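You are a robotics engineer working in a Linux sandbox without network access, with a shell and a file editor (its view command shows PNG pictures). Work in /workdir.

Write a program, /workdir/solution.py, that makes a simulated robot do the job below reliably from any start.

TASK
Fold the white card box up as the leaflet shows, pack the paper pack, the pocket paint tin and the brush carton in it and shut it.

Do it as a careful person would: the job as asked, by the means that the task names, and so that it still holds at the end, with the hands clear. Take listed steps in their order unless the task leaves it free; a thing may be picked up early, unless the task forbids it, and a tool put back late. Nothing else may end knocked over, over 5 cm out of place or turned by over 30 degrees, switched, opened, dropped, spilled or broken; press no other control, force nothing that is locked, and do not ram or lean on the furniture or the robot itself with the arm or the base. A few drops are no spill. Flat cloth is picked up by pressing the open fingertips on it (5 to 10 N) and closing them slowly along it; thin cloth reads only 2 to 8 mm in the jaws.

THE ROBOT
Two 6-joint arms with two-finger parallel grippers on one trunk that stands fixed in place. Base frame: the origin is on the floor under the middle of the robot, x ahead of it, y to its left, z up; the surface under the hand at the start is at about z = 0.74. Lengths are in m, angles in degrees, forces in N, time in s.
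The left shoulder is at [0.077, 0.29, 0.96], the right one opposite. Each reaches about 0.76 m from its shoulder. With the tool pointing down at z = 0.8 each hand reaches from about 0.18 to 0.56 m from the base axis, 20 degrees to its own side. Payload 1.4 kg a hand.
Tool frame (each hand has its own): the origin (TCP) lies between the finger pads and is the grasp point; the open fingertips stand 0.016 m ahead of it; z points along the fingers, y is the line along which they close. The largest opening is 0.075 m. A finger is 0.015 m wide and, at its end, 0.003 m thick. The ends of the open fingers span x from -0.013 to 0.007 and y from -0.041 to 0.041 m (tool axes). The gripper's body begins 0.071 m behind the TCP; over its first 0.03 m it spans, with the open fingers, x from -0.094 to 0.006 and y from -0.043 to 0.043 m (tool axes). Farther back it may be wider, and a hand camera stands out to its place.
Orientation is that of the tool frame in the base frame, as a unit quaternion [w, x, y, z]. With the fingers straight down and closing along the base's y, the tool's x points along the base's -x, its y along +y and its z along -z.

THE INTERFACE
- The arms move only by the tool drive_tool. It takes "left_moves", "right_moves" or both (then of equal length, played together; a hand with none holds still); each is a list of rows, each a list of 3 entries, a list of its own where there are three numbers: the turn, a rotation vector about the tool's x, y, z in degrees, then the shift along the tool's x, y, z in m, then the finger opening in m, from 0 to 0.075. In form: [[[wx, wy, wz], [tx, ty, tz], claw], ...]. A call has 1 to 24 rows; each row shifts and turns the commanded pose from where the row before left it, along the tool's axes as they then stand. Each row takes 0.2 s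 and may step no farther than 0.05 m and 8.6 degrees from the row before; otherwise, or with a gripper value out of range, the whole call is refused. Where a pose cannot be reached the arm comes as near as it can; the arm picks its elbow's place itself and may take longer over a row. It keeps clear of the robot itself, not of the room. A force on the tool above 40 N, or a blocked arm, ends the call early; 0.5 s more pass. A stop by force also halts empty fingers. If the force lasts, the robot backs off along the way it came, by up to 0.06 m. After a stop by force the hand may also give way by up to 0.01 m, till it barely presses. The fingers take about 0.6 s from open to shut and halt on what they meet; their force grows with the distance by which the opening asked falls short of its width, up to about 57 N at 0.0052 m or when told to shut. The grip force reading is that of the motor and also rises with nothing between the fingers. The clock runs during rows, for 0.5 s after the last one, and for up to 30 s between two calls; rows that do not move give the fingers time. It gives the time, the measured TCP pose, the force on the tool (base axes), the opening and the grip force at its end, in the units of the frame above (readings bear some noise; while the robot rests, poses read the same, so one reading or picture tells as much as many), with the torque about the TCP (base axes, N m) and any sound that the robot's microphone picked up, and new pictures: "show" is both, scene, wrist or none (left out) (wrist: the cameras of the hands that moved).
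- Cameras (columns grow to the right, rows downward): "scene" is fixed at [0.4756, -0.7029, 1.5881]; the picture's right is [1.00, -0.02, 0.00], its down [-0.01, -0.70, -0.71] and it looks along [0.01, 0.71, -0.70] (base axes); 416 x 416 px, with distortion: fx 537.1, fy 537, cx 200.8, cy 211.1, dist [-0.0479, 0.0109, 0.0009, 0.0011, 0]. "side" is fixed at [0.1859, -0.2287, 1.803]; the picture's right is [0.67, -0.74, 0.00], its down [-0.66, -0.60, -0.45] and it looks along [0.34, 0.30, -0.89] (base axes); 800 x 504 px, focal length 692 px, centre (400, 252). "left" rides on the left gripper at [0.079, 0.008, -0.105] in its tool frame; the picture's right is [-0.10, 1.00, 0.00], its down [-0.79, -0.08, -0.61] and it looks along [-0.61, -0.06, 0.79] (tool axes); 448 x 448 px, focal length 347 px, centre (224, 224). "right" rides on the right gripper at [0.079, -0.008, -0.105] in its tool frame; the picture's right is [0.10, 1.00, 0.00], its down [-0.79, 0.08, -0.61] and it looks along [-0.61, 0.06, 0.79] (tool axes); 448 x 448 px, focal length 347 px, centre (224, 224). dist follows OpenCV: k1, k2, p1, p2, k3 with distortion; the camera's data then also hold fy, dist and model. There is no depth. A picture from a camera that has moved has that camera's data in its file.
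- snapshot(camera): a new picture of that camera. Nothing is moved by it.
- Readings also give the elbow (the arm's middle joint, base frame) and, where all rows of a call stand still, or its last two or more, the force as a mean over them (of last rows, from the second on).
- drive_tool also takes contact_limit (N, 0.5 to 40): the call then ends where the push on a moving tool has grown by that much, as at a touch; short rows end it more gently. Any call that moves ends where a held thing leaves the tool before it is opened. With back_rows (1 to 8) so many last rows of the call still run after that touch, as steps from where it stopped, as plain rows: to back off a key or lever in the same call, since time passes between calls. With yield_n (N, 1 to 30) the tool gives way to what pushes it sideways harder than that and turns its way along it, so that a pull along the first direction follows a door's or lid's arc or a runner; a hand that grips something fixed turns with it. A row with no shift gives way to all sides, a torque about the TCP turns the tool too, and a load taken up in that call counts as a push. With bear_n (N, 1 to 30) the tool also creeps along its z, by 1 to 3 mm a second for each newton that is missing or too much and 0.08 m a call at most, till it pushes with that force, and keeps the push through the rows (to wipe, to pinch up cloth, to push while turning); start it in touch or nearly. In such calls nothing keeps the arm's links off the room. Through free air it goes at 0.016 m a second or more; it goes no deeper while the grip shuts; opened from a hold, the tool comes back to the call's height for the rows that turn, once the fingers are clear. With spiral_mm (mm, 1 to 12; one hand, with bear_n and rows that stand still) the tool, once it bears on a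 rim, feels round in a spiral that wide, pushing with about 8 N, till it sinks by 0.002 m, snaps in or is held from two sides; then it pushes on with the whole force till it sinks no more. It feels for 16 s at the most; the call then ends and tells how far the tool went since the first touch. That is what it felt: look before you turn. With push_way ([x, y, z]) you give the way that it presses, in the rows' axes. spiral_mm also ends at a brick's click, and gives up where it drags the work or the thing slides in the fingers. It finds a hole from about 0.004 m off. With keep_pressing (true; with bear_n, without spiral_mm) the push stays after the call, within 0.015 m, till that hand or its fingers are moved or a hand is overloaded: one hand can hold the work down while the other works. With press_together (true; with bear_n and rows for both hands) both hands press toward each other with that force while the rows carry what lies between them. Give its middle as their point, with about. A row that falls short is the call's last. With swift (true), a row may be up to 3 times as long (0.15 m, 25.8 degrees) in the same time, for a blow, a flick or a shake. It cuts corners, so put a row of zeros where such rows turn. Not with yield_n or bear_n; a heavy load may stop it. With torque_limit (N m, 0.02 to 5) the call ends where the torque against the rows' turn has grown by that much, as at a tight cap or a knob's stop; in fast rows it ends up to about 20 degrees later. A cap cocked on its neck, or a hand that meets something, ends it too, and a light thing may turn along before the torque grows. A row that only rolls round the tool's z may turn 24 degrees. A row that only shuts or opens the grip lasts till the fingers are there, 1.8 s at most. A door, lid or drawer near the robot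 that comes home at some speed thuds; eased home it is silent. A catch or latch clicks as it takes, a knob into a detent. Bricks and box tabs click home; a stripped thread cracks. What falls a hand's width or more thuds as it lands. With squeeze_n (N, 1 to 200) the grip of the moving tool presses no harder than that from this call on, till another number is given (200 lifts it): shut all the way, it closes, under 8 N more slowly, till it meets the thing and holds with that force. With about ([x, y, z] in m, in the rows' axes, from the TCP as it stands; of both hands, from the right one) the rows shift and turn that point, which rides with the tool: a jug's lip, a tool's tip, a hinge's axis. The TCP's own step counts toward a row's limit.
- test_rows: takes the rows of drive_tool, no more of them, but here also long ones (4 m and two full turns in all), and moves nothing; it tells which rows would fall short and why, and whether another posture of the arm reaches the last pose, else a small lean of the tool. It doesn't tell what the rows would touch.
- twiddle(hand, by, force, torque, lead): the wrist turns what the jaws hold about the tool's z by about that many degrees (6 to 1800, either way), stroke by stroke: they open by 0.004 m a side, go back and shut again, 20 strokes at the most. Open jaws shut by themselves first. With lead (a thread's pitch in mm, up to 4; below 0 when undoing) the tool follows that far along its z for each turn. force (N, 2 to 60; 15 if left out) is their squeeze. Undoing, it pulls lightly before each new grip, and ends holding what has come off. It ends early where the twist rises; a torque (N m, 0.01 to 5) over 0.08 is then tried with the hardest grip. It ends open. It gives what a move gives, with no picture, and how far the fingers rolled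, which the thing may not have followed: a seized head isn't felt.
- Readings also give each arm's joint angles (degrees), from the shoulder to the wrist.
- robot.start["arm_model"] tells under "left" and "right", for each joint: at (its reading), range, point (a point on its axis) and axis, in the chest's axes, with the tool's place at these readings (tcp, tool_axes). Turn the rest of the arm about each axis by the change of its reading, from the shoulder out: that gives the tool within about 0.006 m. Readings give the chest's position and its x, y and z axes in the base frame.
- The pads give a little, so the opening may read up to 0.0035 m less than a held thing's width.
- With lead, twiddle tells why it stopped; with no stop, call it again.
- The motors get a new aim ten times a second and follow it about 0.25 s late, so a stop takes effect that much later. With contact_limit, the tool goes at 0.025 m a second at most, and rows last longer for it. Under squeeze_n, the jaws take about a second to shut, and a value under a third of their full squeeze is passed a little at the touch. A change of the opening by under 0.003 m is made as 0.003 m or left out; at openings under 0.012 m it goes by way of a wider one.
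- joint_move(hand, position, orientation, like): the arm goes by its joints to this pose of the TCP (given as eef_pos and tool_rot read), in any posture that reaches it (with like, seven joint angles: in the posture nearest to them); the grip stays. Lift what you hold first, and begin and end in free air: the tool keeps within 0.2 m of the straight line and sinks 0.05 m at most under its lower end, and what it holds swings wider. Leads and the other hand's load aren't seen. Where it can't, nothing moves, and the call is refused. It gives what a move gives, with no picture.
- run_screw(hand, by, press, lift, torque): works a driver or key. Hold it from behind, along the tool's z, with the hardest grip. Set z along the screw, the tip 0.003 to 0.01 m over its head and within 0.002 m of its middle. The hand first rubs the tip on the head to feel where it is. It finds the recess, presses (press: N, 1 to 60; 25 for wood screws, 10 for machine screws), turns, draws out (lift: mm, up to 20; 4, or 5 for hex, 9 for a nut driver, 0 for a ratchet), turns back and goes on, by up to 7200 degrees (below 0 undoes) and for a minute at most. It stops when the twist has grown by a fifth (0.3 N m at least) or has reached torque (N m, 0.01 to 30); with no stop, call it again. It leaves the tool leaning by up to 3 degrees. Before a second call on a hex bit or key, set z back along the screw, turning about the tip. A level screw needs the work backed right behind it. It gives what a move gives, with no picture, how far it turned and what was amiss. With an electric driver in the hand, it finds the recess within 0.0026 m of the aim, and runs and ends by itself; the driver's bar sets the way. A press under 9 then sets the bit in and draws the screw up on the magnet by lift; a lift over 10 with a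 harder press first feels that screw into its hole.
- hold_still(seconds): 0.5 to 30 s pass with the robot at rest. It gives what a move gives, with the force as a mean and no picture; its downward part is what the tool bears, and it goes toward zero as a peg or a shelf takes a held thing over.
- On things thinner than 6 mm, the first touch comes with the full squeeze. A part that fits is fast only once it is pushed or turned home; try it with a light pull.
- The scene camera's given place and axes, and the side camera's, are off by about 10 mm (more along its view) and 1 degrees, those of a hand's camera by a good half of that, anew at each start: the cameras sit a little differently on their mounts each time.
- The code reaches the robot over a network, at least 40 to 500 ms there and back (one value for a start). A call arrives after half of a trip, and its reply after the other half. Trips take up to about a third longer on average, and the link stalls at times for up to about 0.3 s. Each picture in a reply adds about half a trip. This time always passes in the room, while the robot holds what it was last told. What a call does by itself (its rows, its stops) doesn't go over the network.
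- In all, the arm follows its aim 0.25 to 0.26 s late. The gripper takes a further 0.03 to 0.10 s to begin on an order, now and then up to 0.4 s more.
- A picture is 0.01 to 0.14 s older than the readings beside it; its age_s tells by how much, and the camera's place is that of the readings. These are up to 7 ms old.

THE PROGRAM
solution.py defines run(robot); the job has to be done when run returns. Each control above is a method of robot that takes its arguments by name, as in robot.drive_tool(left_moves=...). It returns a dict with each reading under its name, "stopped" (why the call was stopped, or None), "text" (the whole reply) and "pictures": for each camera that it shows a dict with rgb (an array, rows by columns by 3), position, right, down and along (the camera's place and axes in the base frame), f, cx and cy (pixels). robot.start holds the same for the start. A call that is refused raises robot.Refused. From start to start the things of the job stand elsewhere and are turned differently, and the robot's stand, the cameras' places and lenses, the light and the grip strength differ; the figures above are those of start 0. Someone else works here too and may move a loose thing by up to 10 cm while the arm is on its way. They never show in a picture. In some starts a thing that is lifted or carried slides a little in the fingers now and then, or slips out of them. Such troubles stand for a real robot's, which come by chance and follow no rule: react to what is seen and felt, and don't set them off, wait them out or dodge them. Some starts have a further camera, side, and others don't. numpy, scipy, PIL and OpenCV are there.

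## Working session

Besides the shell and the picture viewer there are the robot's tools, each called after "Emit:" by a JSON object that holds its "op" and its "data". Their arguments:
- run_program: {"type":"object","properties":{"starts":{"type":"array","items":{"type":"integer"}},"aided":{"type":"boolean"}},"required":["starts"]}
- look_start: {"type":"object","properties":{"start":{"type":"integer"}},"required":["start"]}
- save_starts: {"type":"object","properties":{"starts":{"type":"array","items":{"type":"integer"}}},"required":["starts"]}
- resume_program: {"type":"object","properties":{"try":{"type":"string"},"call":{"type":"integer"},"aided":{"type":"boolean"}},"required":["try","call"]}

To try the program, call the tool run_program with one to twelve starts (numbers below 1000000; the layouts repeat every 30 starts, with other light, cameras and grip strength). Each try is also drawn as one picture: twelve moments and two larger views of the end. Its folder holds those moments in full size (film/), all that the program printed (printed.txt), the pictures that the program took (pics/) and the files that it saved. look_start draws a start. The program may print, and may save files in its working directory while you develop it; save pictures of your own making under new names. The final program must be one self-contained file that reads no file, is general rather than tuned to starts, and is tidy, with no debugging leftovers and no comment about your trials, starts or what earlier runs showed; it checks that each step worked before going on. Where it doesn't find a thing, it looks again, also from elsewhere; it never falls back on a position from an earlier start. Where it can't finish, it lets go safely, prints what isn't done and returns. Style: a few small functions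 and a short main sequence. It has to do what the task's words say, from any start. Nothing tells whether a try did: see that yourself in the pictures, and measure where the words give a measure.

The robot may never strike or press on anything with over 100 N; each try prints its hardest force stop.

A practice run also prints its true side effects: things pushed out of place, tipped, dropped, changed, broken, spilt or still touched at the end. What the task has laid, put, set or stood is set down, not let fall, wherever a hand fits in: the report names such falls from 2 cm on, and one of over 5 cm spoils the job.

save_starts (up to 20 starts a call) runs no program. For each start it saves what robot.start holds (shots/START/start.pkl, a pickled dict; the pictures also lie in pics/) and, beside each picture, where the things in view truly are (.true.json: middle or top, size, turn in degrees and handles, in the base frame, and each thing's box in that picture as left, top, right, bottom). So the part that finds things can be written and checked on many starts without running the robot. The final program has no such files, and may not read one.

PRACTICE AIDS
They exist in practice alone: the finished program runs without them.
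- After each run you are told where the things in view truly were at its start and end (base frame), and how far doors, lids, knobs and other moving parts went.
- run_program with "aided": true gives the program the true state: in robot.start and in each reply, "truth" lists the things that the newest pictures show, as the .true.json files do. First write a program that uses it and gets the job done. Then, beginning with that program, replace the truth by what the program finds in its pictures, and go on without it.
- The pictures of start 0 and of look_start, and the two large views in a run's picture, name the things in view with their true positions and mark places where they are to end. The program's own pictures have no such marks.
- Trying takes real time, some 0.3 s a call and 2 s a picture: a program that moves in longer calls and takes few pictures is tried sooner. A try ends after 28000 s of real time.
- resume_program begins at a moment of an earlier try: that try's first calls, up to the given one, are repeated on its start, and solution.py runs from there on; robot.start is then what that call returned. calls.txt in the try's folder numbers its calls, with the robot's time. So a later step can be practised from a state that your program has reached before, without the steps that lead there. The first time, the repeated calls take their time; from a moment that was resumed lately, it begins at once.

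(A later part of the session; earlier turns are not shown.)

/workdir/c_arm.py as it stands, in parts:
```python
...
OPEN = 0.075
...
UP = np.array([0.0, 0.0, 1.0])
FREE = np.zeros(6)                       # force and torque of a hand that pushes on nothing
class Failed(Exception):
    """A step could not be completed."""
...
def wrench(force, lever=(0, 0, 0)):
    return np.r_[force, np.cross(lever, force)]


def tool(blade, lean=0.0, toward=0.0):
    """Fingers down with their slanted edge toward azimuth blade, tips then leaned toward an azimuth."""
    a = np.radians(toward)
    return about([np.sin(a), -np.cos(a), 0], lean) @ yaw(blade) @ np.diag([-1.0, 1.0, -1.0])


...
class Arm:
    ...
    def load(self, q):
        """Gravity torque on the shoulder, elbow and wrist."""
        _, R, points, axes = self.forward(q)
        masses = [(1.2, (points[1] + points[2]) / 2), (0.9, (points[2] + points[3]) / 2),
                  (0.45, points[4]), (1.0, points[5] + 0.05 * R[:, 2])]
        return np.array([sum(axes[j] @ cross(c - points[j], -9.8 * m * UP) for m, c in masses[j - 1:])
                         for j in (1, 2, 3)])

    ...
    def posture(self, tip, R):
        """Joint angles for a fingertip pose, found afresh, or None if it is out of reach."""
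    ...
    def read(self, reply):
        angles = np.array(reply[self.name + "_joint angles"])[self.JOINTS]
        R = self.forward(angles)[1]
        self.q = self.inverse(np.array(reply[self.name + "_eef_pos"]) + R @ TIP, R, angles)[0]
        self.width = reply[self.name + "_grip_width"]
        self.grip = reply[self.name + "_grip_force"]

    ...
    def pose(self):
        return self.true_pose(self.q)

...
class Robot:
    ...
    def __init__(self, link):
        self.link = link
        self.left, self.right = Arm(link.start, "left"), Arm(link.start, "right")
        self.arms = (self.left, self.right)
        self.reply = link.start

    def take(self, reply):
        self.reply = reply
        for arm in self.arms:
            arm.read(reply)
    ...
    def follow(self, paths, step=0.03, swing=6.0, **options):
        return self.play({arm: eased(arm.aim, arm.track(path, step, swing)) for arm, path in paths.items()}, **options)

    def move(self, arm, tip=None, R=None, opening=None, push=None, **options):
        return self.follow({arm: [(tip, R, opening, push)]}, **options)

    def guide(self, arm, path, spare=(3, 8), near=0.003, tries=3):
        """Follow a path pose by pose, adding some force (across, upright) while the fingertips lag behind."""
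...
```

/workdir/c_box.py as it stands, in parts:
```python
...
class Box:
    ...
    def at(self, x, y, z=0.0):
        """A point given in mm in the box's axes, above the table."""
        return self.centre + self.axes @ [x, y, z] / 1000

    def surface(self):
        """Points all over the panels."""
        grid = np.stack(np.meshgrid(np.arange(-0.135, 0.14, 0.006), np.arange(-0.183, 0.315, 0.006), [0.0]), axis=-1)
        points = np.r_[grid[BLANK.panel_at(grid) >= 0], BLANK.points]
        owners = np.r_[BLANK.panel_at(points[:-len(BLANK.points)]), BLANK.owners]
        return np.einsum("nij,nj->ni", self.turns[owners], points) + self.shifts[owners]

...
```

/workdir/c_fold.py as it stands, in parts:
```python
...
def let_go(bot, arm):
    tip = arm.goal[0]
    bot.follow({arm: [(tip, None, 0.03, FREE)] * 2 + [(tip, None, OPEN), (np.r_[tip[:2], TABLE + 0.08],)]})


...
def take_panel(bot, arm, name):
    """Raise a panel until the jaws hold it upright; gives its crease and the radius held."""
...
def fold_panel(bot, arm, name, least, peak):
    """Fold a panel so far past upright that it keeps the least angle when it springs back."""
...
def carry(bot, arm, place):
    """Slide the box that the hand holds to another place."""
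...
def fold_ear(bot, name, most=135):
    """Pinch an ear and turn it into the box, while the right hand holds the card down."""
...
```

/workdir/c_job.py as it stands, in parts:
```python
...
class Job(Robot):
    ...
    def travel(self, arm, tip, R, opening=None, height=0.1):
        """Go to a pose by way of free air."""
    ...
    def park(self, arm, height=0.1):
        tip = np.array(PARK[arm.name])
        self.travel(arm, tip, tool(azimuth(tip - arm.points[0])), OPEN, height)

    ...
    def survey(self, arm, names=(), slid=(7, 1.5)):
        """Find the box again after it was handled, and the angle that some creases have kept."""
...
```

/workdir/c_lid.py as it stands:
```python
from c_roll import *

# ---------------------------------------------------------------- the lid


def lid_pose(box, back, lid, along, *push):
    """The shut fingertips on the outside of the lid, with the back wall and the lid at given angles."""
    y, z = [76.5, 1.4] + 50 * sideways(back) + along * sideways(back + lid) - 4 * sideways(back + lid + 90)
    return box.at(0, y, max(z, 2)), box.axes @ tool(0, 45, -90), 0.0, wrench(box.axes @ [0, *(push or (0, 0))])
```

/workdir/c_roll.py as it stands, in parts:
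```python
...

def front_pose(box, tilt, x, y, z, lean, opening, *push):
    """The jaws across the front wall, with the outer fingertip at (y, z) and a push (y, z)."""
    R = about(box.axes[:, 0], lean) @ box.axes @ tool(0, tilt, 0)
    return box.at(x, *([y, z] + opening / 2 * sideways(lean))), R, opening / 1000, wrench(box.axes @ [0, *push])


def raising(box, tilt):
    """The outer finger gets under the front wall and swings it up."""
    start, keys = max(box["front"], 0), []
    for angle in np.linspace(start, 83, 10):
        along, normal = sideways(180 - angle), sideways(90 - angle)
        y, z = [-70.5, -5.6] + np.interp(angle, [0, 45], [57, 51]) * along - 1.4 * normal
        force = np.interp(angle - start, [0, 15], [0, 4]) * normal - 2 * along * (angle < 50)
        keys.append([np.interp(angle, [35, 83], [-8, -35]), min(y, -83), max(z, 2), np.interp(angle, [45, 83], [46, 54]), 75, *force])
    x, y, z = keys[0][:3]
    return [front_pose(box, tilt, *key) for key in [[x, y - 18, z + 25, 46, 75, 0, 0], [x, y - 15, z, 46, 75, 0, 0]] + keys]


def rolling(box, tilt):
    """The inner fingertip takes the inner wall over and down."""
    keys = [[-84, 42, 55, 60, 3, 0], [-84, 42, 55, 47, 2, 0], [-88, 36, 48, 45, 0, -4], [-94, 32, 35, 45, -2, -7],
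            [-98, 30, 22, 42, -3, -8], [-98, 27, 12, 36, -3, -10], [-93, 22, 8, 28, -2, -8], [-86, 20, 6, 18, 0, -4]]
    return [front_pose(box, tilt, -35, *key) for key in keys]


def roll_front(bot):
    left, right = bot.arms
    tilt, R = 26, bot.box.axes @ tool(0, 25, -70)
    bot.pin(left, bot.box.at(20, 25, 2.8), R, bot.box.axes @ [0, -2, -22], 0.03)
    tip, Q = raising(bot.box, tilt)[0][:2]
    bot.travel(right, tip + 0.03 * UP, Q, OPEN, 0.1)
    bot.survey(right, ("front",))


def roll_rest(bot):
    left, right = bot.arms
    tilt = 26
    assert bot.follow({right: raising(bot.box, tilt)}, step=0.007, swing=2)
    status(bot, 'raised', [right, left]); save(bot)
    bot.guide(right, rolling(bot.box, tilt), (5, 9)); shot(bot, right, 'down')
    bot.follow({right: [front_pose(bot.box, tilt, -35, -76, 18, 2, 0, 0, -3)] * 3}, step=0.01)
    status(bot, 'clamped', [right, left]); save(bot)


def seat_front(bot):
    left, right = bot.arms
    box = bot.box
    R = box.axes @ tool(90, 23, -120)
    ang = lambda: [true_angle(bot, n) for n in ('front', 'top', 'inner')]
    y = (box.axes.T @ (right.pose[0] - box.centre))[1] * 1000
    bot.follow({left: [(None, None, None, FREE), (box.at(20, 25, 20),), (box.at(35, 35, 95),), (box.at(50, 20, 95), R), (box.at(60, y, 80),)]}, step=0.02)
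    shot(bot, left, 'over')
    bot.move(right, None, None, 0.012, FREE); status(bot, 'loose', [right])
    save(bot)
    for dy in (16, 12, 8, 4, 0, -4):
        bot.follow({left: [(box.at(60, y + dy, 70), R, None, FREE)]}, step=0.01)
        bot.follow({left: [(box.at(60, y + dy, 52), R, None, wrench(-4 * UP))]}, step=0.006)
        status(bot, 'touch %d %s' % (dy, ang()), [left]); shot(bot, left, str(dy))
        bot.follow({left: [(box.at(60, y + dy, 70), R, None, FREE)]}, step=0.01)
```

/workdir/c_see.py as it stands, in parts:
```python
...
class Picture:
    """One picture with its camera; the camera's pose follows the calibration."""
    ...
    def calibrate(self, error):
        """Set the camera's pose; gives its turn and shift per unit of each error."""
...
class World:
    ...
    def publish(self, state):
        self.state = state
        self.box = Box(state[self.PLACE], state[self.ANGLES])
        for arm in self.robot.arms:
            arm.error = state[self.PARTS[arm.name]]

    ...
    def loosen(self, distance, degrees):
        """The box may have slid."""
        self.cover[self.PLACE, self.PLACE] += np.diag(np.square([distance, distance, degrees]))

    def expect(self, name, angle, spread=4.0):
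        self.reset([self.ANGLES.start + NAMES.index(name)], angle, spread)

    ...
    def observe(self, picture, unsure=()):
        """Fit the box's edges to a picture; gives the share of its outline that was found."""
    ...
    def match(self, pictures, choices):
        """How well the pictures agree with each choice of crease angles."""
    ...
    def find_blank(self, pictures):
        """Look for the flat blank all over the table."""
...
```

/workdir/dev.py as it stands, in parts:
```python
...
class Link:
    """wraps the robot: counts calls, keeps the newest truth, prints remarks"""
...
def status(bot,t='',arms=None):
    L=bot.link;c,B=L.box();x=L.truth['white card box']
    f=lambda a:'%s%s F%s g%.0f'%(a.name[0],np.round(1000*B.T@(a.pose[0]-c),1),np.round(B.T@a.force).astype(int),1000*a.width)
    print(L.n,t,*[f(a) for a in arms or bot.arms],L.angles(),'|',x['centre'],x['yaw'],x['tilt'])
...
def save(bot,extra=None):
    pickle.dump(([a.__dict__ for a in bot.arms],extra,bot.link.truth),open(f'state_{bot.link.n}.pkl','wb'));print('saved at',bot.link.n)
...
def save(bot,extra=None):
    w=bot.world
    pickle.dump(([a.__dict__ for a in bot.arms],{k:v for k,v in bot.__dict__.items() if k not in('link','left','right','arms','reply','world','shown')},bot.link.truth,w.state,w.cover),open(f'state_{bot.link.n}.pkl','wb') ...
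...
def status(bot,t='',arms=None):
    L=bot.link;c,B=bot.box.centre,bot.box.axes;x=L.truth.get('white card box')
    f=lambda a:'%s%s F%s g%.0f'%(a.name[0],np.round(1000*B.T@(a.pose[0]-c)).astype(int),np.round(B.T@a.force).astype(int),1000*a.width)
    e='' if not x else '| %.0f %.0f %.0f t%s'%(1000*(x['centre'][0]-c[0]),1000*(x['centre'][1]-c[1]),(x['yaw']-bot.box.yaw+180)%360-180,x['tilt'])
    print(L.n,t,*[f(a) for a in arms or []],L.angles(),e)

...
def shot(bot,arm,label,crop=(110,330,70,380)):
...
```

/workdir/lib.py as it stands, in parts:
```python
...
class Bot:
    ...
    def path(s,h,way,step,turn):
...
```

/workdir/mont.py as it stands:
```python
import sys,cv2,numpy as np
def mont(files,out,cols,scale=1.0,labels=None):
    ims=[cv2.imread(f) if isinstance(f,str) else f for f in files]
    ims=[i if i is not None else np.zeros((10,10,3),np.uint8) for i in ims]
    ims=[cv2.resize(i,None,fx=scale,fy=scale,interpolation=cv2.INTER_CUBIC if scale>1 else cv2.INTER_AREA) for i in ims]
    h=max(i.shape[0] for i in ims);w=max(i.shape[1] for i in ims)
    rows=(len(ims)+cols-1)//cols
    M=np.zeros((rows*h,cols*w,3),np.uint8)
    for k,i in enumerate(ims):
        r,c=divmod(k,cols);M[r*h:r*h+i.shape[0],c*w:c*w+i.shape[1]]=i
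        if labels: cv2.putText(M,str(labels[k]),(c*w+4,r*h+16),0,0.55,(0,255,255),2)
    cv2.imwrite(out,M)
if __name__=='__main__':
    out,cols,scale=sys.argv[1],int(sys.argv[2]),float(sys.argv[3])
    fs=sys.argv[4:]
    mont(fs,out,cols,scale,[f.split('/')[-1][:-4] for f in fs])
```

```bash
cd /workdir; for r in 016 039 040 042 043 060; do echo "== $r"; sed -n '4,$p' runs/${r}_start18/solution.py; done; cat t_lay.py
```

```text
== 016
def run(robot):
    bot=Job(Link(robot));L,R=bot.arms;w=bot.world
    w.find_blank([Picture(n,robot.start['pictures'][n],bot) for n in bot.fixed]);status(bot,'found')
    bot.park(L);bot.calibrate(R,bot.box.at(0,-120));bot.park(R);status(bot)
    bot.calibrate(L,bot.box.at(0,30));status(bot)
    for a in bot.arms: print(np.round(a.error,1))
    save(bot)
    for X,Y,b in((-60,0,90),(0,200,0),(40,60,-90)):
        try: bot.travel(L,bot.box.at(X,Y,100),bot.box.axes@tool(b),OPEN)
        except Failed as e: print(e);continue
        e0=L.pose[0];p=bot.look(L);print(np.round(w.last,2),np.round(1000*(L.pose[0]-e0),1));cv2.imwrite(f'fit{bot.link.n}.png',draw(w,p))
        bot.move(L,bot.box.at(X,Y,12),opening=0.0)
        bot.move(L,bot.box.at(X,Y,-8),step=0.004);status(bot,'touch',[L])
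== 039
def run(robot):
    bot=Job(Link(robot));L,R=bot.arms;w=bot.world
    restore(bot,'016_start18',18)
    take_panel(bot,L,'left side');carry(bot,L,np.array([390,200,0.]));let_go(bot,L)
    for n in ('right side','right wing','flap','left wing','inner'):
        for k in range(2): prise(bot,L,find_crease(bot,L,n))
    c,r=take_panel(bot,L,'right side')
    bend(bot,L,c,r,90,120)
    for k in range(2): bot.link.hold_still(seconds=30)
    status(bot,'held',[L])
    bend(bot,L,c,r,120,90);let_go(bot,L)
    c=find_crease(bot,L,'right side')
    bot.link.hold_still(seconds=30)
    c=find_crease(bot,L,'right side')
    crush(bot,L,c,150)
    find_crease(bot,L,'right side')
    save(bot)
== 040
def run(robot):
    bot=Job(Link(robot));L,R=bot.arms;w=bot.world
    restore(bot,'039_start18',149);bot.link.angles()
    fold_panel(bot,L,'left side',74,135)
    fold_panel(bot,L,'left wing',86,160)
    fold_panel(bot,L,'right wing',86,150)
    fold_panel(bot,L,'flap',94,165)
    save(bot)
    bot.pin(R,bot.box.at(0,-105,2.8),bot.box.axes@tool(90,30,90));status(bot,'pin',[R])
    for n in('left back ear','right back ear','right front ear','left front ear'): fold_ear(bot,L,n);save(bot)
    bot.unpin(R);bot.park(R)
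    save(bot)
== 042
def run(robot):
    bot=Job(Link(robot));L,R=bot.arms;w=bot.world
    restore(bot,'040_start18',264);bot.link.angles()
    bot.unpin(R);bot.park(R)
    for n in('right front ear','left front ear'): fold_ear(bot,n);bot.park(R);save(bot)
    fold_panel(bot,L,'inner',70,150)
    save(bot)
== 043
def run(robot):
    bot=Job(Link(robot));L,R=bot.arms;w=bot.world
    restore(bot,'042_start18',339);bot.link.angles()
    w.expect('inner',65,4);w.expect('front',8,4)
    crease,radius=take_panel(bot,L,'inner')
    carry(bot,L,np.array([385,180,0]))
    let_go(bot,L)
    w.expect('inner',65,6);w.expect('front',8,4)
    bot.survey(L,('inner',))
    save(bot)
    roll_front(bot)
    save(bot)
== 060
def run(robot):
    bot=Job(Link(robot));L,R=bot.arms;w=bot.world
    restore(bot,'043_start18',349);bot.link.angles()
    tilt, Q = 26, bot.box.axes @ tool(0, 25, -70)
    bot.pin(L, bot.box.at(20, 25, 2.8), Q, bot.box.axes @ [0, -2, -22], 0.03)
    tip, Q = raising(bot.box, tilt)[0][:2]
    bot.travel(R, tip + 0.03 * UP, Q, OPEN, 0.1)
    bot.survey(R, ("front",));save(bot)
    T=R.track(raising(bot.box,tilt),0.01,6)
    for a,b in ((0,5),(5,6),(6,7),(7,8),(8,9),(9,10),(10,11),(11,12)):
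        ok=bot.play({R:T[a:b]});status(bot,'%d %s %s'%(b,bot.reply['right_ft_force'],bot.reply['right_wrist_torque']),[R])
        if b in (6,8,9,10): shot(bot,R,str(b))
        if not ok: break
    shot(bot,'scene','')
from c_see import *
from dev import *
import json,time,sys
from mont import mont
class K: pass
ims=[];cell=0.004
xs=np.arange(0.85,0.12,-cell);ys=np.arange(0.75,-0.35,-cell)
grid=np.stack(np.meshgrid(xs,ys,[TABLE],indexing='ij'),-1)[:,:,0]
LAY={}
for s in range(30):
    k=K();k.start=pickle.load(open(f'shots/{s}/start.pkl','rb'))
    bot=Robot(k);w=World(bot);P=[Picture(n,k.start['pictures'][n],bot) for n in ['side','scene'] if n in k.start['pictures']]
    w.find_blank(P);p=P[0];p.calibrate(w.state[w.PARTS[p.name]])
    v=cv2.remap(p.rgb[...,::-1].copy(),p.project(grid).astype(np.float32),None,cv2.INTER_LINEAR)
    g=np.abs(np.diff(cv2.GaussianBlur(np.log(v+12.),(0,0),1),axis=0)).sum(2)
    prof=np.median(g[:,(ys>-0.2)&(ys<0.7)],axis=1)*((xs[1:]<0.38)&(xs[1:]>0.18))
    xe=xs[prof.argmax()]-cell/2
    T={}
    for f in glob.glob(f'shots/{s}/pics/*true.json') if (glob:=__import__('glob')) else []:
        for t in json.load(open(f))['things']:T[t['name']]=t
    b=T['white card box'];it=[T.get(n) for n in('paper pack','pocket paint tin','brush carton')]
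    LAY[s]=dict(xe=xe,box=b,items=it)
    print(s,'xe %.2f'%xe,'box %.2f %.2f %4.0f'%(*b['centre'][:2],b['yaw']),*['(%.2f %.2f %4.0f)'%(*t['centre'][:2],t['yaw']) if t else '?' for t in it])
    cv2.line(v,(0,int((0.85-xe)/cell)),(999,int((0.85-xe)/cell)),(0,0,255),1)
    cv2.line(v,(0,int((0.85-.6)/cell)),(999,int((0.85-.6)/cell)),(255,0,0),1)
    for y in(0,0.3,0.6): cv2.line(v,(int((0.75-y)/cell),0),(int((0.75-y)/cell),999),(255,0,0),1)
    ims.append(v)
mont(ims,'v/a.png',6,1,[str(i) for i in range(30)]);pickle.dump(LAY,open('lay.pkl','wb'))
```

```bash
cd /workdir; ls shots/3 shots/3/pics; python3 - <<'EOF'
import pickle,json,glob,numpy as np
for s in range(30):
    T={}
    for f in glob.glob(f'shots/{s}/**/*.true.json',recursive=True):
        d=json.load(open(f))
        for t in (d if isinstance(d,list) else d.get('things',d)):
            T[t['name']]=t
    st=pickle.load(open(f'shots/{s}/start.pkl','rb'))
    g=lambda n:'%4.0f %4.0f %4.0f'%(1000*T[n]['centre'][0],1000*T[n]['centre'][1],T[n]['yaw']) if n in T else '   ?'
    print(s,'side' in st['pictures'],'|',g('white card box'),'|',g('paper pack'),'|',g('pocket paint tin'),'|',g('brush carton'))
EOF
```

```text
shots/3:
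pics
start.pkl

shots/3/pics:
000_left.json
000_left.png
000_left.true.json
000_right.json
000_right.png
000_right.true.json
000_scene.json
000_scene.png
000_scene.true.json
000_side.json
000_side.png
000_side.true.json
0 True |  475  132   18 |  602 -117  168 |  498 -129 -110 |  690 -188  177
1 True |  436  172    2 |  460 -147  -83 |  348 -154  -93 |  580 -144   17
2 True |  550  294   35 |  544  -12  -94 |  433   28  117 |  703  -62    9
3 True |  448  217   25 |  453  -80   85 |  339  -91 -176 |  568  -48   17
4 True |  435  203   10 |  315  -61 -128 |  247 -206  -55 |  450 -212 -170
5 True |  391  192    7 |  422  -97  174 |  295  -16  -99 |  480   -9   22
6 True |  404   84    2 |  381 -217  167 |  246 -172  -12 |  505 -221   44
7 True |  442  291  141 |  483  -62  162 |  327 -148  128 |  609 -110   85
8 True |  443  182   10 |  426  -94  -82 |  323  -41 -122 |  584  -65  116
9 True |  425  239   24 |  473  -33 -101 |  459 -133 -178 |  588   -1   91
10 True |  391  192  -25 |  427  -98 -151 |  300 -127 -124 |  561 -110  144
11 True |  421  153  -10 |  460 -205  109 |  306 -154  -74 |  620  -94   22
12 True |  342  115   -3 |  318 -156    8 |  545  -70  -37 |  427 -210  120
13 True |  427  237   -1 |  522  -31   60 |  375  -78  -45 |  656  -29   82
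14 True |  503   72   23 |  725 -119 -118 |  460 -169  161 |  605 -227   26
15 True |  421  216   12 |  533  -23  111 |  349 -106  116 |  568 -179 -114
16 True |  461  295   -6 |  568   52  112 |  410  -63  175 |  525 -169  -87
17 True |  520  152   15 |  694  -84  -22 |  362  -40  110 |  500 -109 -145
18 True |  425   82    0 |  293 -107  147 |  311 -221 -162 |  585 -137 -134
19 True |  344  161    6 |  638 -140  -94 |  470  -87 -112 |  314 -107  122
20 True |  508   93   24 |  612 -276 -148 |  476 -137  144 |  649 -147  102
21 True |  487  139  -24 |  445 -105 -115 |  484 -224 -152 |  341 -138   56
22 True |  505   28   20 |  567 -235  -63 |  429 -227  159 |  698 -277  180
23 True |  468  126  -13 |  417 -144  -81 |  304 -169 -117 |  553 -114  -78
24 True |  546  135   18 |  465 -123   62 |  410 -244    6 |  727 -155 -144
25 True |  542  153   38 |  565 -253   -2 |  426 -149   88 |  580 -134  121
26 True |  495  257    9 |  432  -96  -76 |  322  -67   36 |  595  -96 -162
27 True |  498  180  -33 |  500  -81 -116 |  673  -99  -93 |  771 -177   28
28 True |  457  154    5 |  413 -107 -107 |  316  -38  -77 |  527  -89 -153
29 True |  401  173   13 |  446 -106  167 |  300 -116   -1 |  646  -85  -82
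```

```bash
cd /workdir; cat > t_lid.py <<'EOF'
from c_lid import *
import pickle
class K: pass
k=K();k.start=pickle.load(open('shots/18/start.pkl','rb'))
bot=Job(k);L,R=bot.arms
keys=[(0,0,170),(0,0,125),(20,14,125),(32,20,120),(48,24,90),(65,22,55),(80,18,40),(90,22,40),(90,45,60),(90,65,85),(90,83,110),(90,92,115)]
for place in((385,190,0),(420,190,0),(385,130,0),(420,100,0),(400,190,-20)):
  box=Box(place,np.zeros(len(NAMES)))
  for t in((0,45,-90),(0,45,-70),(20,45,-70),(0,50,-60),(30,50,-60),(0,55,-60),(0,35,-90)):
    Q=box.axes@tool(*t)
    P=[lid_pose(box,*kk)[0] for kk in keys];P=[P[0]+0.1*UP]+P
    print(place,t,''.join('.' if L.posture(p,Q) is not None else 'X' for p in P))
print(L.low,L.high)
EOF
python3 t_lid.py
```

```text
(385, 190, 0) (0, 45, -90) XX.X.........
(385, 190, 0) (0, 45, -70) .............
(385, 190, 0) (20, 45, -70) .............
(385, 190, 0) (0, 50, -60) .............
(385, 190, 0) (30, 50, -60) .............
(385, 190, 0) (0, 55, -60) .............
(385, 190, 0) (0, 35, -90) X............
(420, 190, 0) (0, 45, -90) XXXXX........
(420, 190, 0) (0, 45, -70) X............
(420, 190, 0) (20, 45, -70) X............
(420, 190, 0) (0, 50, -60) .............
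(420, 190, 0) (30, 50, -60) .............
(420, 190, 0) (0, 55, -60) .............
(420, 190, 0) (0, 35, -90) XX...........
(385, 130, 0) (0, 45, -90) X............
(385, 130, 0) (0, 45, -70) .............
(385, 130, 0) (20, 45, -70) .............
(385, 130, 0) (0, 50, -60) .............
(385, 130, 0) (30, 50, -60) .............
(385, 130, 0) (0, 55, -60) .............
(385, 130, 0) (0, 35, -90) .............
(420, 100, 0) (0, 45, -90) X............
(420, 100, 0) (0, 45, -70) .............
(420, 100, 0) (20, 45, -70) .............
(420, 100, 0) (0, 50, -60) .............
(420, 100, 0) (30, 50, -60) .............
(420, 100, 0) (0, 55, -60) .............
(420, 100, 0) (0, 35, -90) .............
(400, 190, -20) (0, 45, -90) XXXXXXXX.....
(400, 190, -20) (0, 45, -70) XXXXX........
(400, 190, -20) (20, 45, -70) XXXXX........
(400, 190, -20) (0, 50, -60) XXXXX........
(400, 190, -20) (30, 50, -60) XXXXX........
(400, 190, -20) (0, 55, -60) XXXXX........
(400, 190, -20) (0, 35, -90) XXXXXX.......
[-148.  -88.   22.  -88.    2. -118.] [173. 118. 175.  88. 178. 118.]
```

```bash
cd /workdir; python3 - <<'EOF'
import re
s=open('c_arm.py').read()
s=s.replace('''        self.reply = link.start

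    def take(self, reply):
        self.reply = reply
''','''        self.reply, self.clicks = link.start, 0

    def take(self, reply):
        self.reply = reply
        self.clicks += "".join(re.findall(r"heard:.*", reply["text"])).count("click")
''')
open('c_arm.py','w').write(s)
s=open('c_box.py').read()
s=s.replace('''    def surface(self):''','''    def local(self, point):
        return 1000 * self.axes.T @ (point - self.centre)

    def surface(self):''')
open('c_box.py','w').write(s)
s=open('c_roll.py').read()
i=s.index('def roll_front')
s=s[:i]+'''def roll_front(bot):
    """Swing the front wall up over the ears and take the inner wall down inside, ending with the jaws on both."""
    left, right = bot.arms
    bot.pin(left, bot.box.at(20, 25, 2.8), bot.box.axes @ tool(0, 25, -70), bot.box.axes @ [0, -2, -22], 0.03)
    tip, R = raising(bot.box)[0][:2]
    bot.travel(right, tip + 0.03 * UP, R, OPEN, 0.1)
    bot.survey(right, ("front",)); save(bot)
    bot.follow({right: raising(bot.box)}, step=0.007, swing=2)
    status(bot, 'raised', [right, left])
    bot.guide(right, rolling(bot.box), (5, 9)); shot(bot, right, 'down')
    bot.follow({right: [front_pose(bot.box, -35, -76, 18, 2, 0, 0, -3)] * 3}, step=0.01)
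    status(bot, 'clamped', [right, left])


def seat_front(bot):
    """Press the rolled wall down while the other hand works its tabs toward their slots, till they click."""
    left, right = bot.arms
    box = bot.box
    R, y = box.axes @ tool(90, 23, -120), box.local(right.pose[0])[1]
    bot.follow({left: [(None, None, None, FREE), (box.at(20, 25, 20),), (box.at(35, 35, 95),), (box.at(50, 20, 95), R),
                       (box.at(60, y, 80),)]}, step=0.02)
    for shift in (-2, -6, 2, -10, 6):
        if bot.clicks >= 2:
            break
        bot.move(right, None, None, 0.012, FREE)
        bot.follow({left: [(box.at(60, y + shift, 70),), (box.at(60, y + shift, 53), R, None, wrench(-8 * UP))]}, step=0.006)
        status(bot, 'on strip', [left])
        if box.local(left.pose[0])[2] > 46:
            bot.move(left, push=wrench(-26 * UP), swing=3)
            for opening in (0.0, 0.016, 0.0, 0.02):
                if bot.clicks < 2:
                    bot.follow({right: [(None, None, opening)] * 3}); status(bot, 'wiggle', [left, right])
        bot.follow({left: [(None, None, None, FREE), (box.at(60, y + shift, 80),)]}, step=0.01)
    if bot.clicks < 2:
        raise Failed("the front wall's tabs did not click home")
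    for name in ("left side", "right side", "left front ear", "right front ear", "front", "top", "inner"):
        bot.world.expect(name, 89.5, 1)
    bot.follow({right: [(None, None, 0.0)] * 3 + [(None, None, None, wrench(-12 * UP))]})
'''
s=s.replace('box, tilt, ','box, ').replace('(box, tilt)','(box)').replace('tool(0, tilt, 0)','tool(0, 26, 0)')
open('c_roll.py','w').write(s)
s=open('c_lid.py').read()
s=s.replace('tool(0, 45, -90)','tool(0, 50, -60)')
open('c_lid.py','w').write(s)
EOF
cat >> dev.py <<'EOF'
def quiet():
    import sys
    sys.stdout=open('log.txt','w',buffering=1)
EOF
cat > solution.py <<'EOF'
import sys; sys.path.insert(0,'/workdir')
from c_lid import *
from dev import *
def run(robot):
    quiet()
    bot=Job(Link(robot));L,R=bot.arms;w=bot.world
    w.find_blank([Picture(n,robot.start['pictures'][n],bot) for n in bot.fixed]);status(bot,'found')
    bot.park(L);bot.calibrate(R,bot.box.at(0,-120));bot.park(R);status(bot)
    bot.calibrate(L,bot.box.at(0,30));status(bot);save(bot)
    take_panel(bot,L,'left side');carry(bot,L,np.array([390,200,0.]));let_go(bot,L)
    for n in('left side','right side'): fold_panel(bot,L,n,78,150)
    save(bot)
    for n in('left back ear','right back ear','right front ear','left front ear'): fold_ear(bot,n);bot.park(R)
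    save(bot)
    fold_panel(bot,L,'inner',58,150)
    save(bot)
    take_panel(bot,L,'inner')
    carry(bot,L,np.array([385,180,0]))
    let_go(bot,L)
    w.expect('inner',65,6);w.expect('front',8,4)
    bot.survey(L,('inner',))
    save(bot)
    roll_front(bot);seat_front(bot);save(bot)
    fold_panel(bot,L,'left wing',85,155)
    fold_panel(bot,L,'right wing',85,155)
    save(bot)
    fold_panel(bot,L,'flap',93,165)
    save(bot)
EOF
```

```text
(no output)
```

Emit:
{"op": "run_program", "data": {"starts": [18], "aided": true}}

```text
start 18: the program crashed; ended at 532 s after 285 calls; force stops 0; side effects: kit box inner is still touched; picture: runs/064_start18/film.png
truly, at the start (base frame, m): white card box middle [0.425, 0.082, 0.741], turned 0.0 degrees; paper pack middle [0.293, -0.107, 0.748], turned 147.0 degrees; white card box inside top [0.425, 0.083, 0.743], turned 0.0 degrees; pocket paint tin middle [0.311, -0.221, 0.749], turned -162.0 degrees; brush carton middle [0.585, -0.137, 0.748], turned -134.0 degrees; white card box left side middle [0.313, 0.081, 0.741], turned to 0.0 degrees (shut 90.0, open 0.0); white card box left back ear middle [0.313, 0.182, 0.741], turned to 0.0 degrees (shut 90.0, open 0.0); white card box left front ear middle [0.313, -0.021, 0.741], turned to -0.0 degrees (shut 90.0, open 0.0); white card box back wall middle [0.424, 0.183, 0.741], turned to -0.0 degrees (shut 90.0, open 0.0); white card box front wall middle [0.425, -0.02, 0.741], turned to -0.0 degrees (shut 90.0, open 0.0); white card box wall top middle [0.425, -0.049, 0.741], turned to -0.0 degrees (shut 90.0, open 0.0); white card box left lid wing middle [0.323, 0.283, 0.741], turned to 0.0 degrees (shut 90.0, open 0.0); white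 card box inner wall middle [0.425, -0.077, 0.741], turned to -0.0 degrees (shut 90.0, open 0.0); white card box lid middle [0.424, 0.28, 0.741], turned to 0.0 degrees (shut 90.0, open 0.0); white card box right side middle [0.536, 0.082, 0.741], turned to 0.0 degrees (shut 90.0, open 0.0); white card box right back ear middle [0.536, 0.183, 0.741], turned to 0.0 degrees (shut 90.0, open 0.0)
truly, at the end (base frame, m): white card box middle [0.37, 0.244, 0.742], turned -3.0 degrees; paper pack middle [0.293, -0.107, 0.748], turned 147.0 degrees; white card box inside top [0.37, 0.246, 0.743], turned -3.0 degrees; pocket paint tin middle [0.311, -0.221, 0.749], turned -162.0 degrees; brush carton middle [0.585, -0.137, 0.748], turned -134.0 degrees; white card box inner wall middle [0.363, 0.106, 0.771], turned to 66.6 degrees (shut 90.0, open 0.0); white card box wall top middle [0.363, 0.114, 0.747], turned to 6.1 degrees (shut 90.0, open 0.0); white card box front wall middle [0.365, 0.142, 0.744], turned to 5.0 degrees (shut 90.0, open 0.0); white card box left front ear middle [0.303, 0.167, 0.771], turned to 75.8 degrees (shut 90.0, open 0.0); white card box right front ear middle [0.435, 0.16, 0.775], turned to 76.0 degrees (shut 90.0, open 0.0); white card box right side middle [0.466, 0.239, 0.765], turned to 68.3 degrees (shut 90.0, open 0.0); white card box left side middle [0.279, 0.249, 0.766], turned to 80.4 degrees (shut 90.0, open 0.0); white card box back wall middle [0.375, 0.345, 0.741], turned to -0.0 degrees (shut 90.0, open 0.0); white card box right back ear middle [0.472, 0.34, 0.765], turned to -1.1 degrees (shut 90.0, open 0.0); white card box left back ear middle [0.285, 0.35, 0.766], turned to -0.3 degrees (shut 90.0, open 0.0); leaflet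 middle [0.755, 0.184, 0.873], turned -103.0 degrees
truly, parts that move: white card box left side turns from 90 (shut) to 0 (open) degrees: 0 at the start, 0 to 137.8 on the way, 80.4 at the end; white card box left back ear turns from 90 (shut) to 0 (open) degrees: 0 at the start, -6.8 to 0 on the way, -0.3 at the end; white card box left front ear turns from 90 (shut) to 0 (open) degrees: -0 at the start, -6.8 to 133.6 on the way, 75.8 at the end; white card box back wall turns from 90 (shut) to 0 (open) degrees: -0 at the start, -2.2 to 1 on the way, -0 at the end; white card box front wall turns from 90 (shut) to 0 (open) degrees: -0 at the start, -2.3 to 22.4 on the way, 5 at the end; white card box wall top turns from 90 (shut) to 0 (open) degrees: -0 at the start, -0 to 17.1 on the way, 6.1 at the end; white card box left lid wing turns from 90 (shut) to 0 (open) degrees: 0 at the start, 0 to 0.7 on the way, 0.7 at the end; white card box inner wall turns from 90 (shut) to 0 (open) degrees: -0 at the start, -0.1 to 114.1 on the way, 66.6 at the end
Traceback (most recent call last):
  File "solution.py", line 23, in run
    roll_front(bot);seat_front(bot);save(bot)
                    ~~~~~~~~~~^^^^^
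  File "/workdir/c_roll.py", line 70, in seat_front
    raise Failed("the front wall's tabs did not click home")
c_arm.Failed: the front wall's tabs did not click home
```

```bash
cd /workdir; cut -c1-150 runs/064_start18/log.txt
```

```text
0 found  | 2 -4 -0 t0
10   | 5 1 -0 t0
18   | 8 0 -0 t0
saved at 18
21 see L 0/0 at 415 82 0 
  prise 65/68 gf15 lean 33 g58/46 gf8 [46.2] guess 19
29 see L 17/19 at 413 82 0 
  prise 66/67 gf12 lean 31 g55/43 gf9 [67.0] guess 31
37 see L 31/30 at 412 82 0 
40 pinched 22 gf7 l(-83,30,31)F(-0,1,-3)g4 L=83 | 18 -4 -0 t0
46 see L 47/47 at 412 197 0 
49 pinched 30 gf45 l(-84,31,21)F(-1,1,4)g2 L=87 | 17 -2 -0 t2
51 bent 130 l(-69,28,12)F(0,1,2)g2 L=128 | 22 -5 -0 t1
56 see L 73/74 at 412 197 1 
60 crushed 29 gf4 l(-54,29,7)F(0,1,-23)g31 L=138 LB=-7 LF=-7 | 13 0 -1 t0
65 see L 81/81 at 412 197 1 
69 see R 1/1 at 412 198 1 
  prise 69/68 gf11 lean 25 g50/49 gf0 [4.8] guess 4
77 see R 3/5 at 404 198 1 
  prise 68/68 gf9 lean 27 g62/49 gf9 [42.0] guess 15
85 see R 16/16 at 397 198 1 
  prise 68/68 gf7 lean 25 g58/44 gf8 [55.6] guess 25
93 see R 24/24 at 385 198 1 
96 pinched 16 gf7 l(86,29,34)F(0,-1,1)g4 L=80 LB=-0 LF=-0 R=85 | 9 2 -1 t0
98 bent 130 l(63,32,28)F(0,-1,1)g4 R=126 | 9 4 -2 t0
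103 see R 72/72 at 384 197 -0 
107 crushed 30 gf23 l(60,27,13)F(-1,-1,-24)g35 R=44 | -28 1 -2 t0
112 see R 87/56 at 384 197 -0 [0. 0. 0. 0.]
saved at 112
  plan left back ear 40 0 0
116 see at 384 197 -0 [0. 0.]
122 ear l(-87,108,21)F(0,-1,-3)g0 R=56 | -32 1 -3 t0
124 turned l(-62,48,22)F(0,-0,-0)g0  | -32 1 -3 t0
129 see LB 81/-0 at 337 199 -2 [0.  0.8 0.  0.8]
  plan right back ear 40 180 0
133 see at 337 199 -2 [0.  0.9]
139 ear l(91,108,21)F(-0,-0,-2)g0  | 16 -0 -1 t0
141 turned l(62,48,21)F(1,-0,-0)g0  | 16 -0 -1 t0
146 see RB 72/-1 at 338 200 -2 [0.6 0.9 0.  0.9]
  plan right front ear 14 180 -40
151 see at 357 197 -2 [0.5 0. ]
157 ear l(76,-112,24)F(2,-0,-3)g2 R=87 | 4 7 -1 t2
159 turned l(43,-36,28)F(2,-2,-2)g2 RF=134 | 4 7 -1 t0
164 see RF 75/77 at 347 204 -3 [0.5 0.9 0.6 0.9]
  plan left front ear 38 0 40
169 see at 346 205 -3 
175 ear l(-87,-108,20)F(-0,-0,-1)g2 L=90 R=70 RF=77 | 15 -1 0 t0
177 turned l(-61,-47,21)F(0,-1,-0)g2 LF=134 | 15 -1 0 t0
182 see LF 76/77 at 346 205 -3 
saved at 184
187 see top 1/0 inner 1/0 at 346 205 -3 
  prise 69/68 gf15 lean 29 g57/49 gf6 [17.1, 22.8] guess 14
195 see top -1/4 inner 11/6 at 350 221 -3 
  prise 67/68 gf12 lean 31 g54/45 gf6 [15.8, 35.4] guess 23
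203 see top -0/4 inner 17/12 at 352 233 -2 
  prise 67/67 gf8 lean 29 g54/44 gf6 [13.0, 47.8] guess 28
211 see top -1/5 inner 26/19 at 353 245 -0 
214 pinched 17 gf17 l(3,-130,36)F(0,0,-1)g2 L=81 LF=76 front=3 top=16 inner=70 | 19 -1 -1 t0
216 bent 130 l(1,-108,26)F(1,0,1)g2 inner=114 | 20 5 -2 t0
221 see top -1/6 inner 74/65 at 357 247 -0 
saved at 221
224 see top -1/6 inner 74/65 at 357 247 -0 
227 pinched 30 gf55 l(0,-128,21)F(1,-0,-0)g2 top=8 inner=80 | 14 4 -1 t0
231 see inner 66/65 at 384 190 0 
saved at 231
240 see front 3/1 at 384 190 0 [0.6 1.  0.6 1. ]
saved at 240
242 raised r(-30,-90,44)F(0,12,1)g75 l(14,35,1)F(0,-4,-22)g0 front=11 inner=65 | 8 10 -6 t0
245 miss 24 29 r(-38,-91,38)F(-1,10,6)g60  | 7 14 -7 t0
248 miss 17 19 r(-41,-88,42)F(3,11,3)g47 front=18 | 6 19 -9 t0
251 miss 12 17 r(-38,-85,36)F(-0,3,4)g45  | 6 20 -9 t0
254 miss 7 12 r(-39,-82,33)F(1,3,-1)g44 front=22 | 6 20 -9 t0
257 miss 11 7 r(-41,-90,31)F(2,4,-4)g42 front=11 | 6 20 -9 t0
260 miss 10 7 r(-40,-90,23)F(2,3,-2)g36 front=6 inner=80 | 6 19 -9 t0
263 miss 13 4 r(-39,-92,20)F(3,4,-2)g28 inner=90 | 6 19 -9 t0
266 miss 19 4 r(-38,-96,17)F(5,8,-4)g16 front=2 inner=94 | 6 20 -9 t0
268 clamped r(-36,-105,14)F(0,3,-3)g2 l(14,44,1)F(1,-5,-24)g0 inner=87 | 7 22 -7 t0
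272 on strip l(50,-94,27)F(-0,-1,-3)g0 inner=67 | -13 53 -3 t0
275 on strip l(49,-98,26)F(-0,-1,-4)g0  | -13 53 -3 t0
278 on strip l(49,-91,27)F(0,1,-1)g0  | -14 54 -3 t0
281 on strip l(48,-101,27)F(-0,-1,-3)g0 front=5 | -14 54 -3 t0
284 on strip l(49,-84,26)F(1,1,-1)g0  | -14 54 -3 t0
```

```bash
cd /workdir; cat > t_reloc.py <<'EOF'
from c_lid import *
from dev import *
import sys,time,glob
class K: pass
run=sys.argv[1]
k=K();k.start=pickle.load(open('shots/18/start.pkl','rb'))
bot=Job(k);w=bot.world
for f in sorted(glob.glob(f'runs/{run}/see_*.pkl')):
    P,x,C,names,tr=pickle.load(open(f,'rb'))
    out=[]
    t=time.time()
    for slid in ((7,1.5),(20,5),(45,10)):
        for order in (P,P[::-1]):
            w.cover=C.copy();w.publish(x.copy());w.loosen(*slid)
            sh={p.name:w.observe(p,names) for p in order}
            out.append('%3.0f,%3.0f %.1f/%.1f %4.0f'%(*(w.state-x)[w.PLACE][:2],*[sh[p.name] for p in P],w.match(P,[{}])[0]))
    print(f[-7:-4],' | '.join(out),'%.1fs'%(time.time()-t))
EOF
python3 t_reloc.py 064_start18; python3 - <<'EOF'
import cv2,sys
sys.path.insert(0,'/workdir')
from mont import mont
d='/workdir/runs/064_start18/'
mont([cv2.imread(d+n) for n in('see_112_left.jpg','see_164_left.jpg','see_240_right.jpg')]+[cv2.imread(d+'see_112_side.jpg')[:448,100:548]],'/workdir/v/a.png',4,1,['']*4)
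EOF
```

```text
021  -0,  0 1.0/1.0  242 |  -0,  0 1.0/1.0  242 |  -0,  0 1.0/1.0  242 |  -0,  0 1.0/1.0  242 |  -0,  0 1.0/1.0  242 |  -0,  0 1.0/1.0  242 0.9s
029  -0,  0 1.0/1.0  218 |  -0,  0 1.0/1.0  220 |  -0,  0 1.0/1.0  218 |  -0,  0 1.0/1.0  220 |  -0,  0 1.0/1.0  218 |  -0,  0 1.0/1.0  220 0.8s
037  -0,  0 1.0/1.0  230 |  -0,  0 1.0/1.0  229 |  -0,  0 1.0/1.0  230 |  -0,  0 1.0/1.0  229 |   0,  0 0.0/1.0  225 |  -0,  0 1.0/1.0  229 1.0s
046  -0, -0 1.0/1.0  213 |  -0, -0 1.0/1.0  210 |  -0, -0 1.0/1.0  213 |  -0, -0 1.0/1.0  210 |  -0, -0 1.0/1.0  213 |  -0, -0 1.0/1.0  210 0.9s
056   0, -0 0.9/1.0  209 |  -0, -0 0.9/1.0  208 |   0, -0 0.9/1.0  209 |  -0, -0 0.9/1.0  208 |  -1,  0 0.8/1.0  185 |  -0, -0 0.9/1.0  208 0.8s
065  -0, -0 1.0/1.0  203 |   0, -0 1.0/1.0  204 |  -0, -0 1.0/1.0  203 |   0, -0 1.0/1.0  204 |  -0, -0 1.0/1.0  203 |   0, -0 1.0/1.0  204 0.8s
069  -0,  0 1.0/1.0  236 |  -0,  0 0.9/1.0  231 |  -0,  0 1.0/1.0  236 |  -0,  0 0.9/1.0  231 |  -0,  0 1.0/1.0  236 |  -0,  0 0.9/1.0  231 0.7s
077  -0,  0 0.9/1.0  230 |  -0,  0 0.9/1.0  230 |  -0,  0 0.9/1.0  231 |  -0,  0 0.9/1.0  230 |  -0,  0 1.0/1.0  231 |  -0,  0 0.9/1.0  230 0.7s
085  -0,  0 0.9/1.0  227 |  -0,  0 0.9/1.0  227 |  -0,  0 0.9/1.0  226 |  -0,  0 0.9/1.0  227 |  -0,  0 0.9/1.0  226 |  -0,  0 0.9/1.0  227 0.7s
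093  -0,  0 1.0/1.0  229 |  -0,  0 1.0/1.0  229 |  -0,  0 1.0/1.0  229 |  -0,  0 1.0/1.0  229 |  -0,  0 1.0/1.0  229 |  -0,  0 1.0/1.0  229 0.7s
103  -0,  0 0.9/1.0  226 |  -0,  0 0.9/1.0  226 |  -0,  0 0.9/1.0  226 |  -0,  0 0.9/1.0  226 |  -0,  0 0.8/1.0  226 |  -0,  0 0.9/1.0  226 0.8s
112 -46,  2 0.0/1.0  128 | -46,  2 0.0/1.0  128 | -47,  2 0.0/1.0  124 | -47,  2 0.0/1.0  124 | -47,  2 0.0/1.0  124 | -47,  2 0.0/1.0  124 0.9s
116   0,  0 0.0/0.0 -115 |   0,  0 0.0/0.0 -115 | -47,  2 0.9/0.9  145 | -47,  2 0.7/0.9  147 | -47,  2 0.9/0.9  144 | -47,  2 0.7/0.9  146 1.1s
129  -0, -0 0.0/0.8   98 |  -0,  0 0.5/0.8  101 |  -0, -0 0.0/0.8   98 |  -0,  0 0.5/0.8  101 |   0,  0 0.0/0.0   99 |   0,  0 0.0/0.0   99 1.2s
133  -0, -0 0.0/0.9  149 |  -0,  0 0.6/0.9  156 |  -0, -0 0.0/0.9  149 |  -0,  0 0.6/0.9  156 |  -0, -0 0.0/0.9  149 |  -0,  0 0.6/0.9  156 1.2s
146   0, -0 0.6/0.9  137 |   0,  0 0.0/0.9  137 |   0, -0 0.6/0.9  138 |   0,  0 0.0/0.9  137 |   0,  0 0.0/0.9  137 |   0,  0 0.0/0.9  137 1.1s
151   1, -0 0.6/0.0  -19 | -19,  3 0.0/0.9   81 |   1, -0 0.6/0.0  -19 | -19,  3 0.0/0.9   79 | -19,  3 0.0/0.9   79 | -19,  3 0.0/0.9   79 1.2s
164  -0, -0 0.6/0.9  171 |  -0, -0 0.6/0.9  171 |   0, -0 0.5/0.9  155 |  -0, -0 0.6/0.9  171 |  -0, -0 0.6/0.9  171 |  -0, -0 0.6/0.9  171 1.0s
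169   0,  0 1.0/0.9  213 |   0,  0 0.9/0.9  215 |   0,  0 1.0/0.9  213 |   0,  0 0.9/0.9  215 |   0,  0 1.0/0.9  213 |   0,  0 0.9/0.9  215 1.0s
182  -0,  0 0.8/0.9  237 |   0,  0 0.7/0.9  240 |   0, -0 0.7/0.9  224 |   0,  0 0.7/1.0  240 |   0, -0 0.7/0.9  224 |   0,  0 0.7/1.0  239 1.0s
187  -0,  0 0.8/0.9  210 |   0,  0 0.7/1.0  211 |  -0,  0 0.8/0.9  210 |   0,  0 0.7/1.0  211 |   0,  0 0.0/1.0  201 |   0,  0 0.7/1.0  211 1.1s
195   0,  0 0.9/0.8  205 |   0,  0 0.9/0.9  206 |   0,  0 0.9/0.8  206 |   0,  0 0.9/0.9  206 |   0,  0 0.9/0.8  206 |   0,  0 0.9/0.9  206 1.0s
203   0,  0 0.8/0.8  180 |   0,  0 0.8/0.8  179 |   0,  0 0.9/0.8  179 |   0,  0 0.8/0.8  179 |   0,  0 0.9/0.8  179 |   0,  0 0.8/0.8  179 1.0s
211   0,  0 0.9/0.9  178 |   0,  0 0.9/0.9  178 |   0,  0 0.9/0.9  177 |   0,  0 0.9/0.9  178 |   0,  0 0.9/0.9  177 |   0,  0 0.9/0.9  178 1.0s
221   0, -0 0.9/0.8  138 |   0,  0 0.8/0.8  139 |   0, -0 0.9/0.8  138 |   0,  0 0.8/0.8  139 |   0, -0 0.9/0.8  138 |   0,  0 0.8/0.8  139 0.9s
224   0, -0 0.9/0.8  137 |  -0, -0 0.8/0.8  137 |   0, -0 0.9/0.8  138 |  -0, -0 0.8/0.8  138 |   0, -0 0.9/0.8  138 |  -0, -0 0.8/0.8  138 0.9s
231   0, -0 0.7/1.0  153 |   0, -0 0.7/1.0  146 |   0, -0 0.7/1.0  153 |   0, -0 0.7/1.0  146 |   0, -0 0.7/1.0  152 |   0, -0 0.7/1.0  146 0.9s
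240   0,  0 0.6/1.0  159 |   0,  0 0.6/1.0  158 |   0,  0 0.6/1.0  163 |   0,  0 0.6/1.0  158 |   0,  0 0.6/1.0  161 |   0,  0 0.6/1.0  158 0.8s
```

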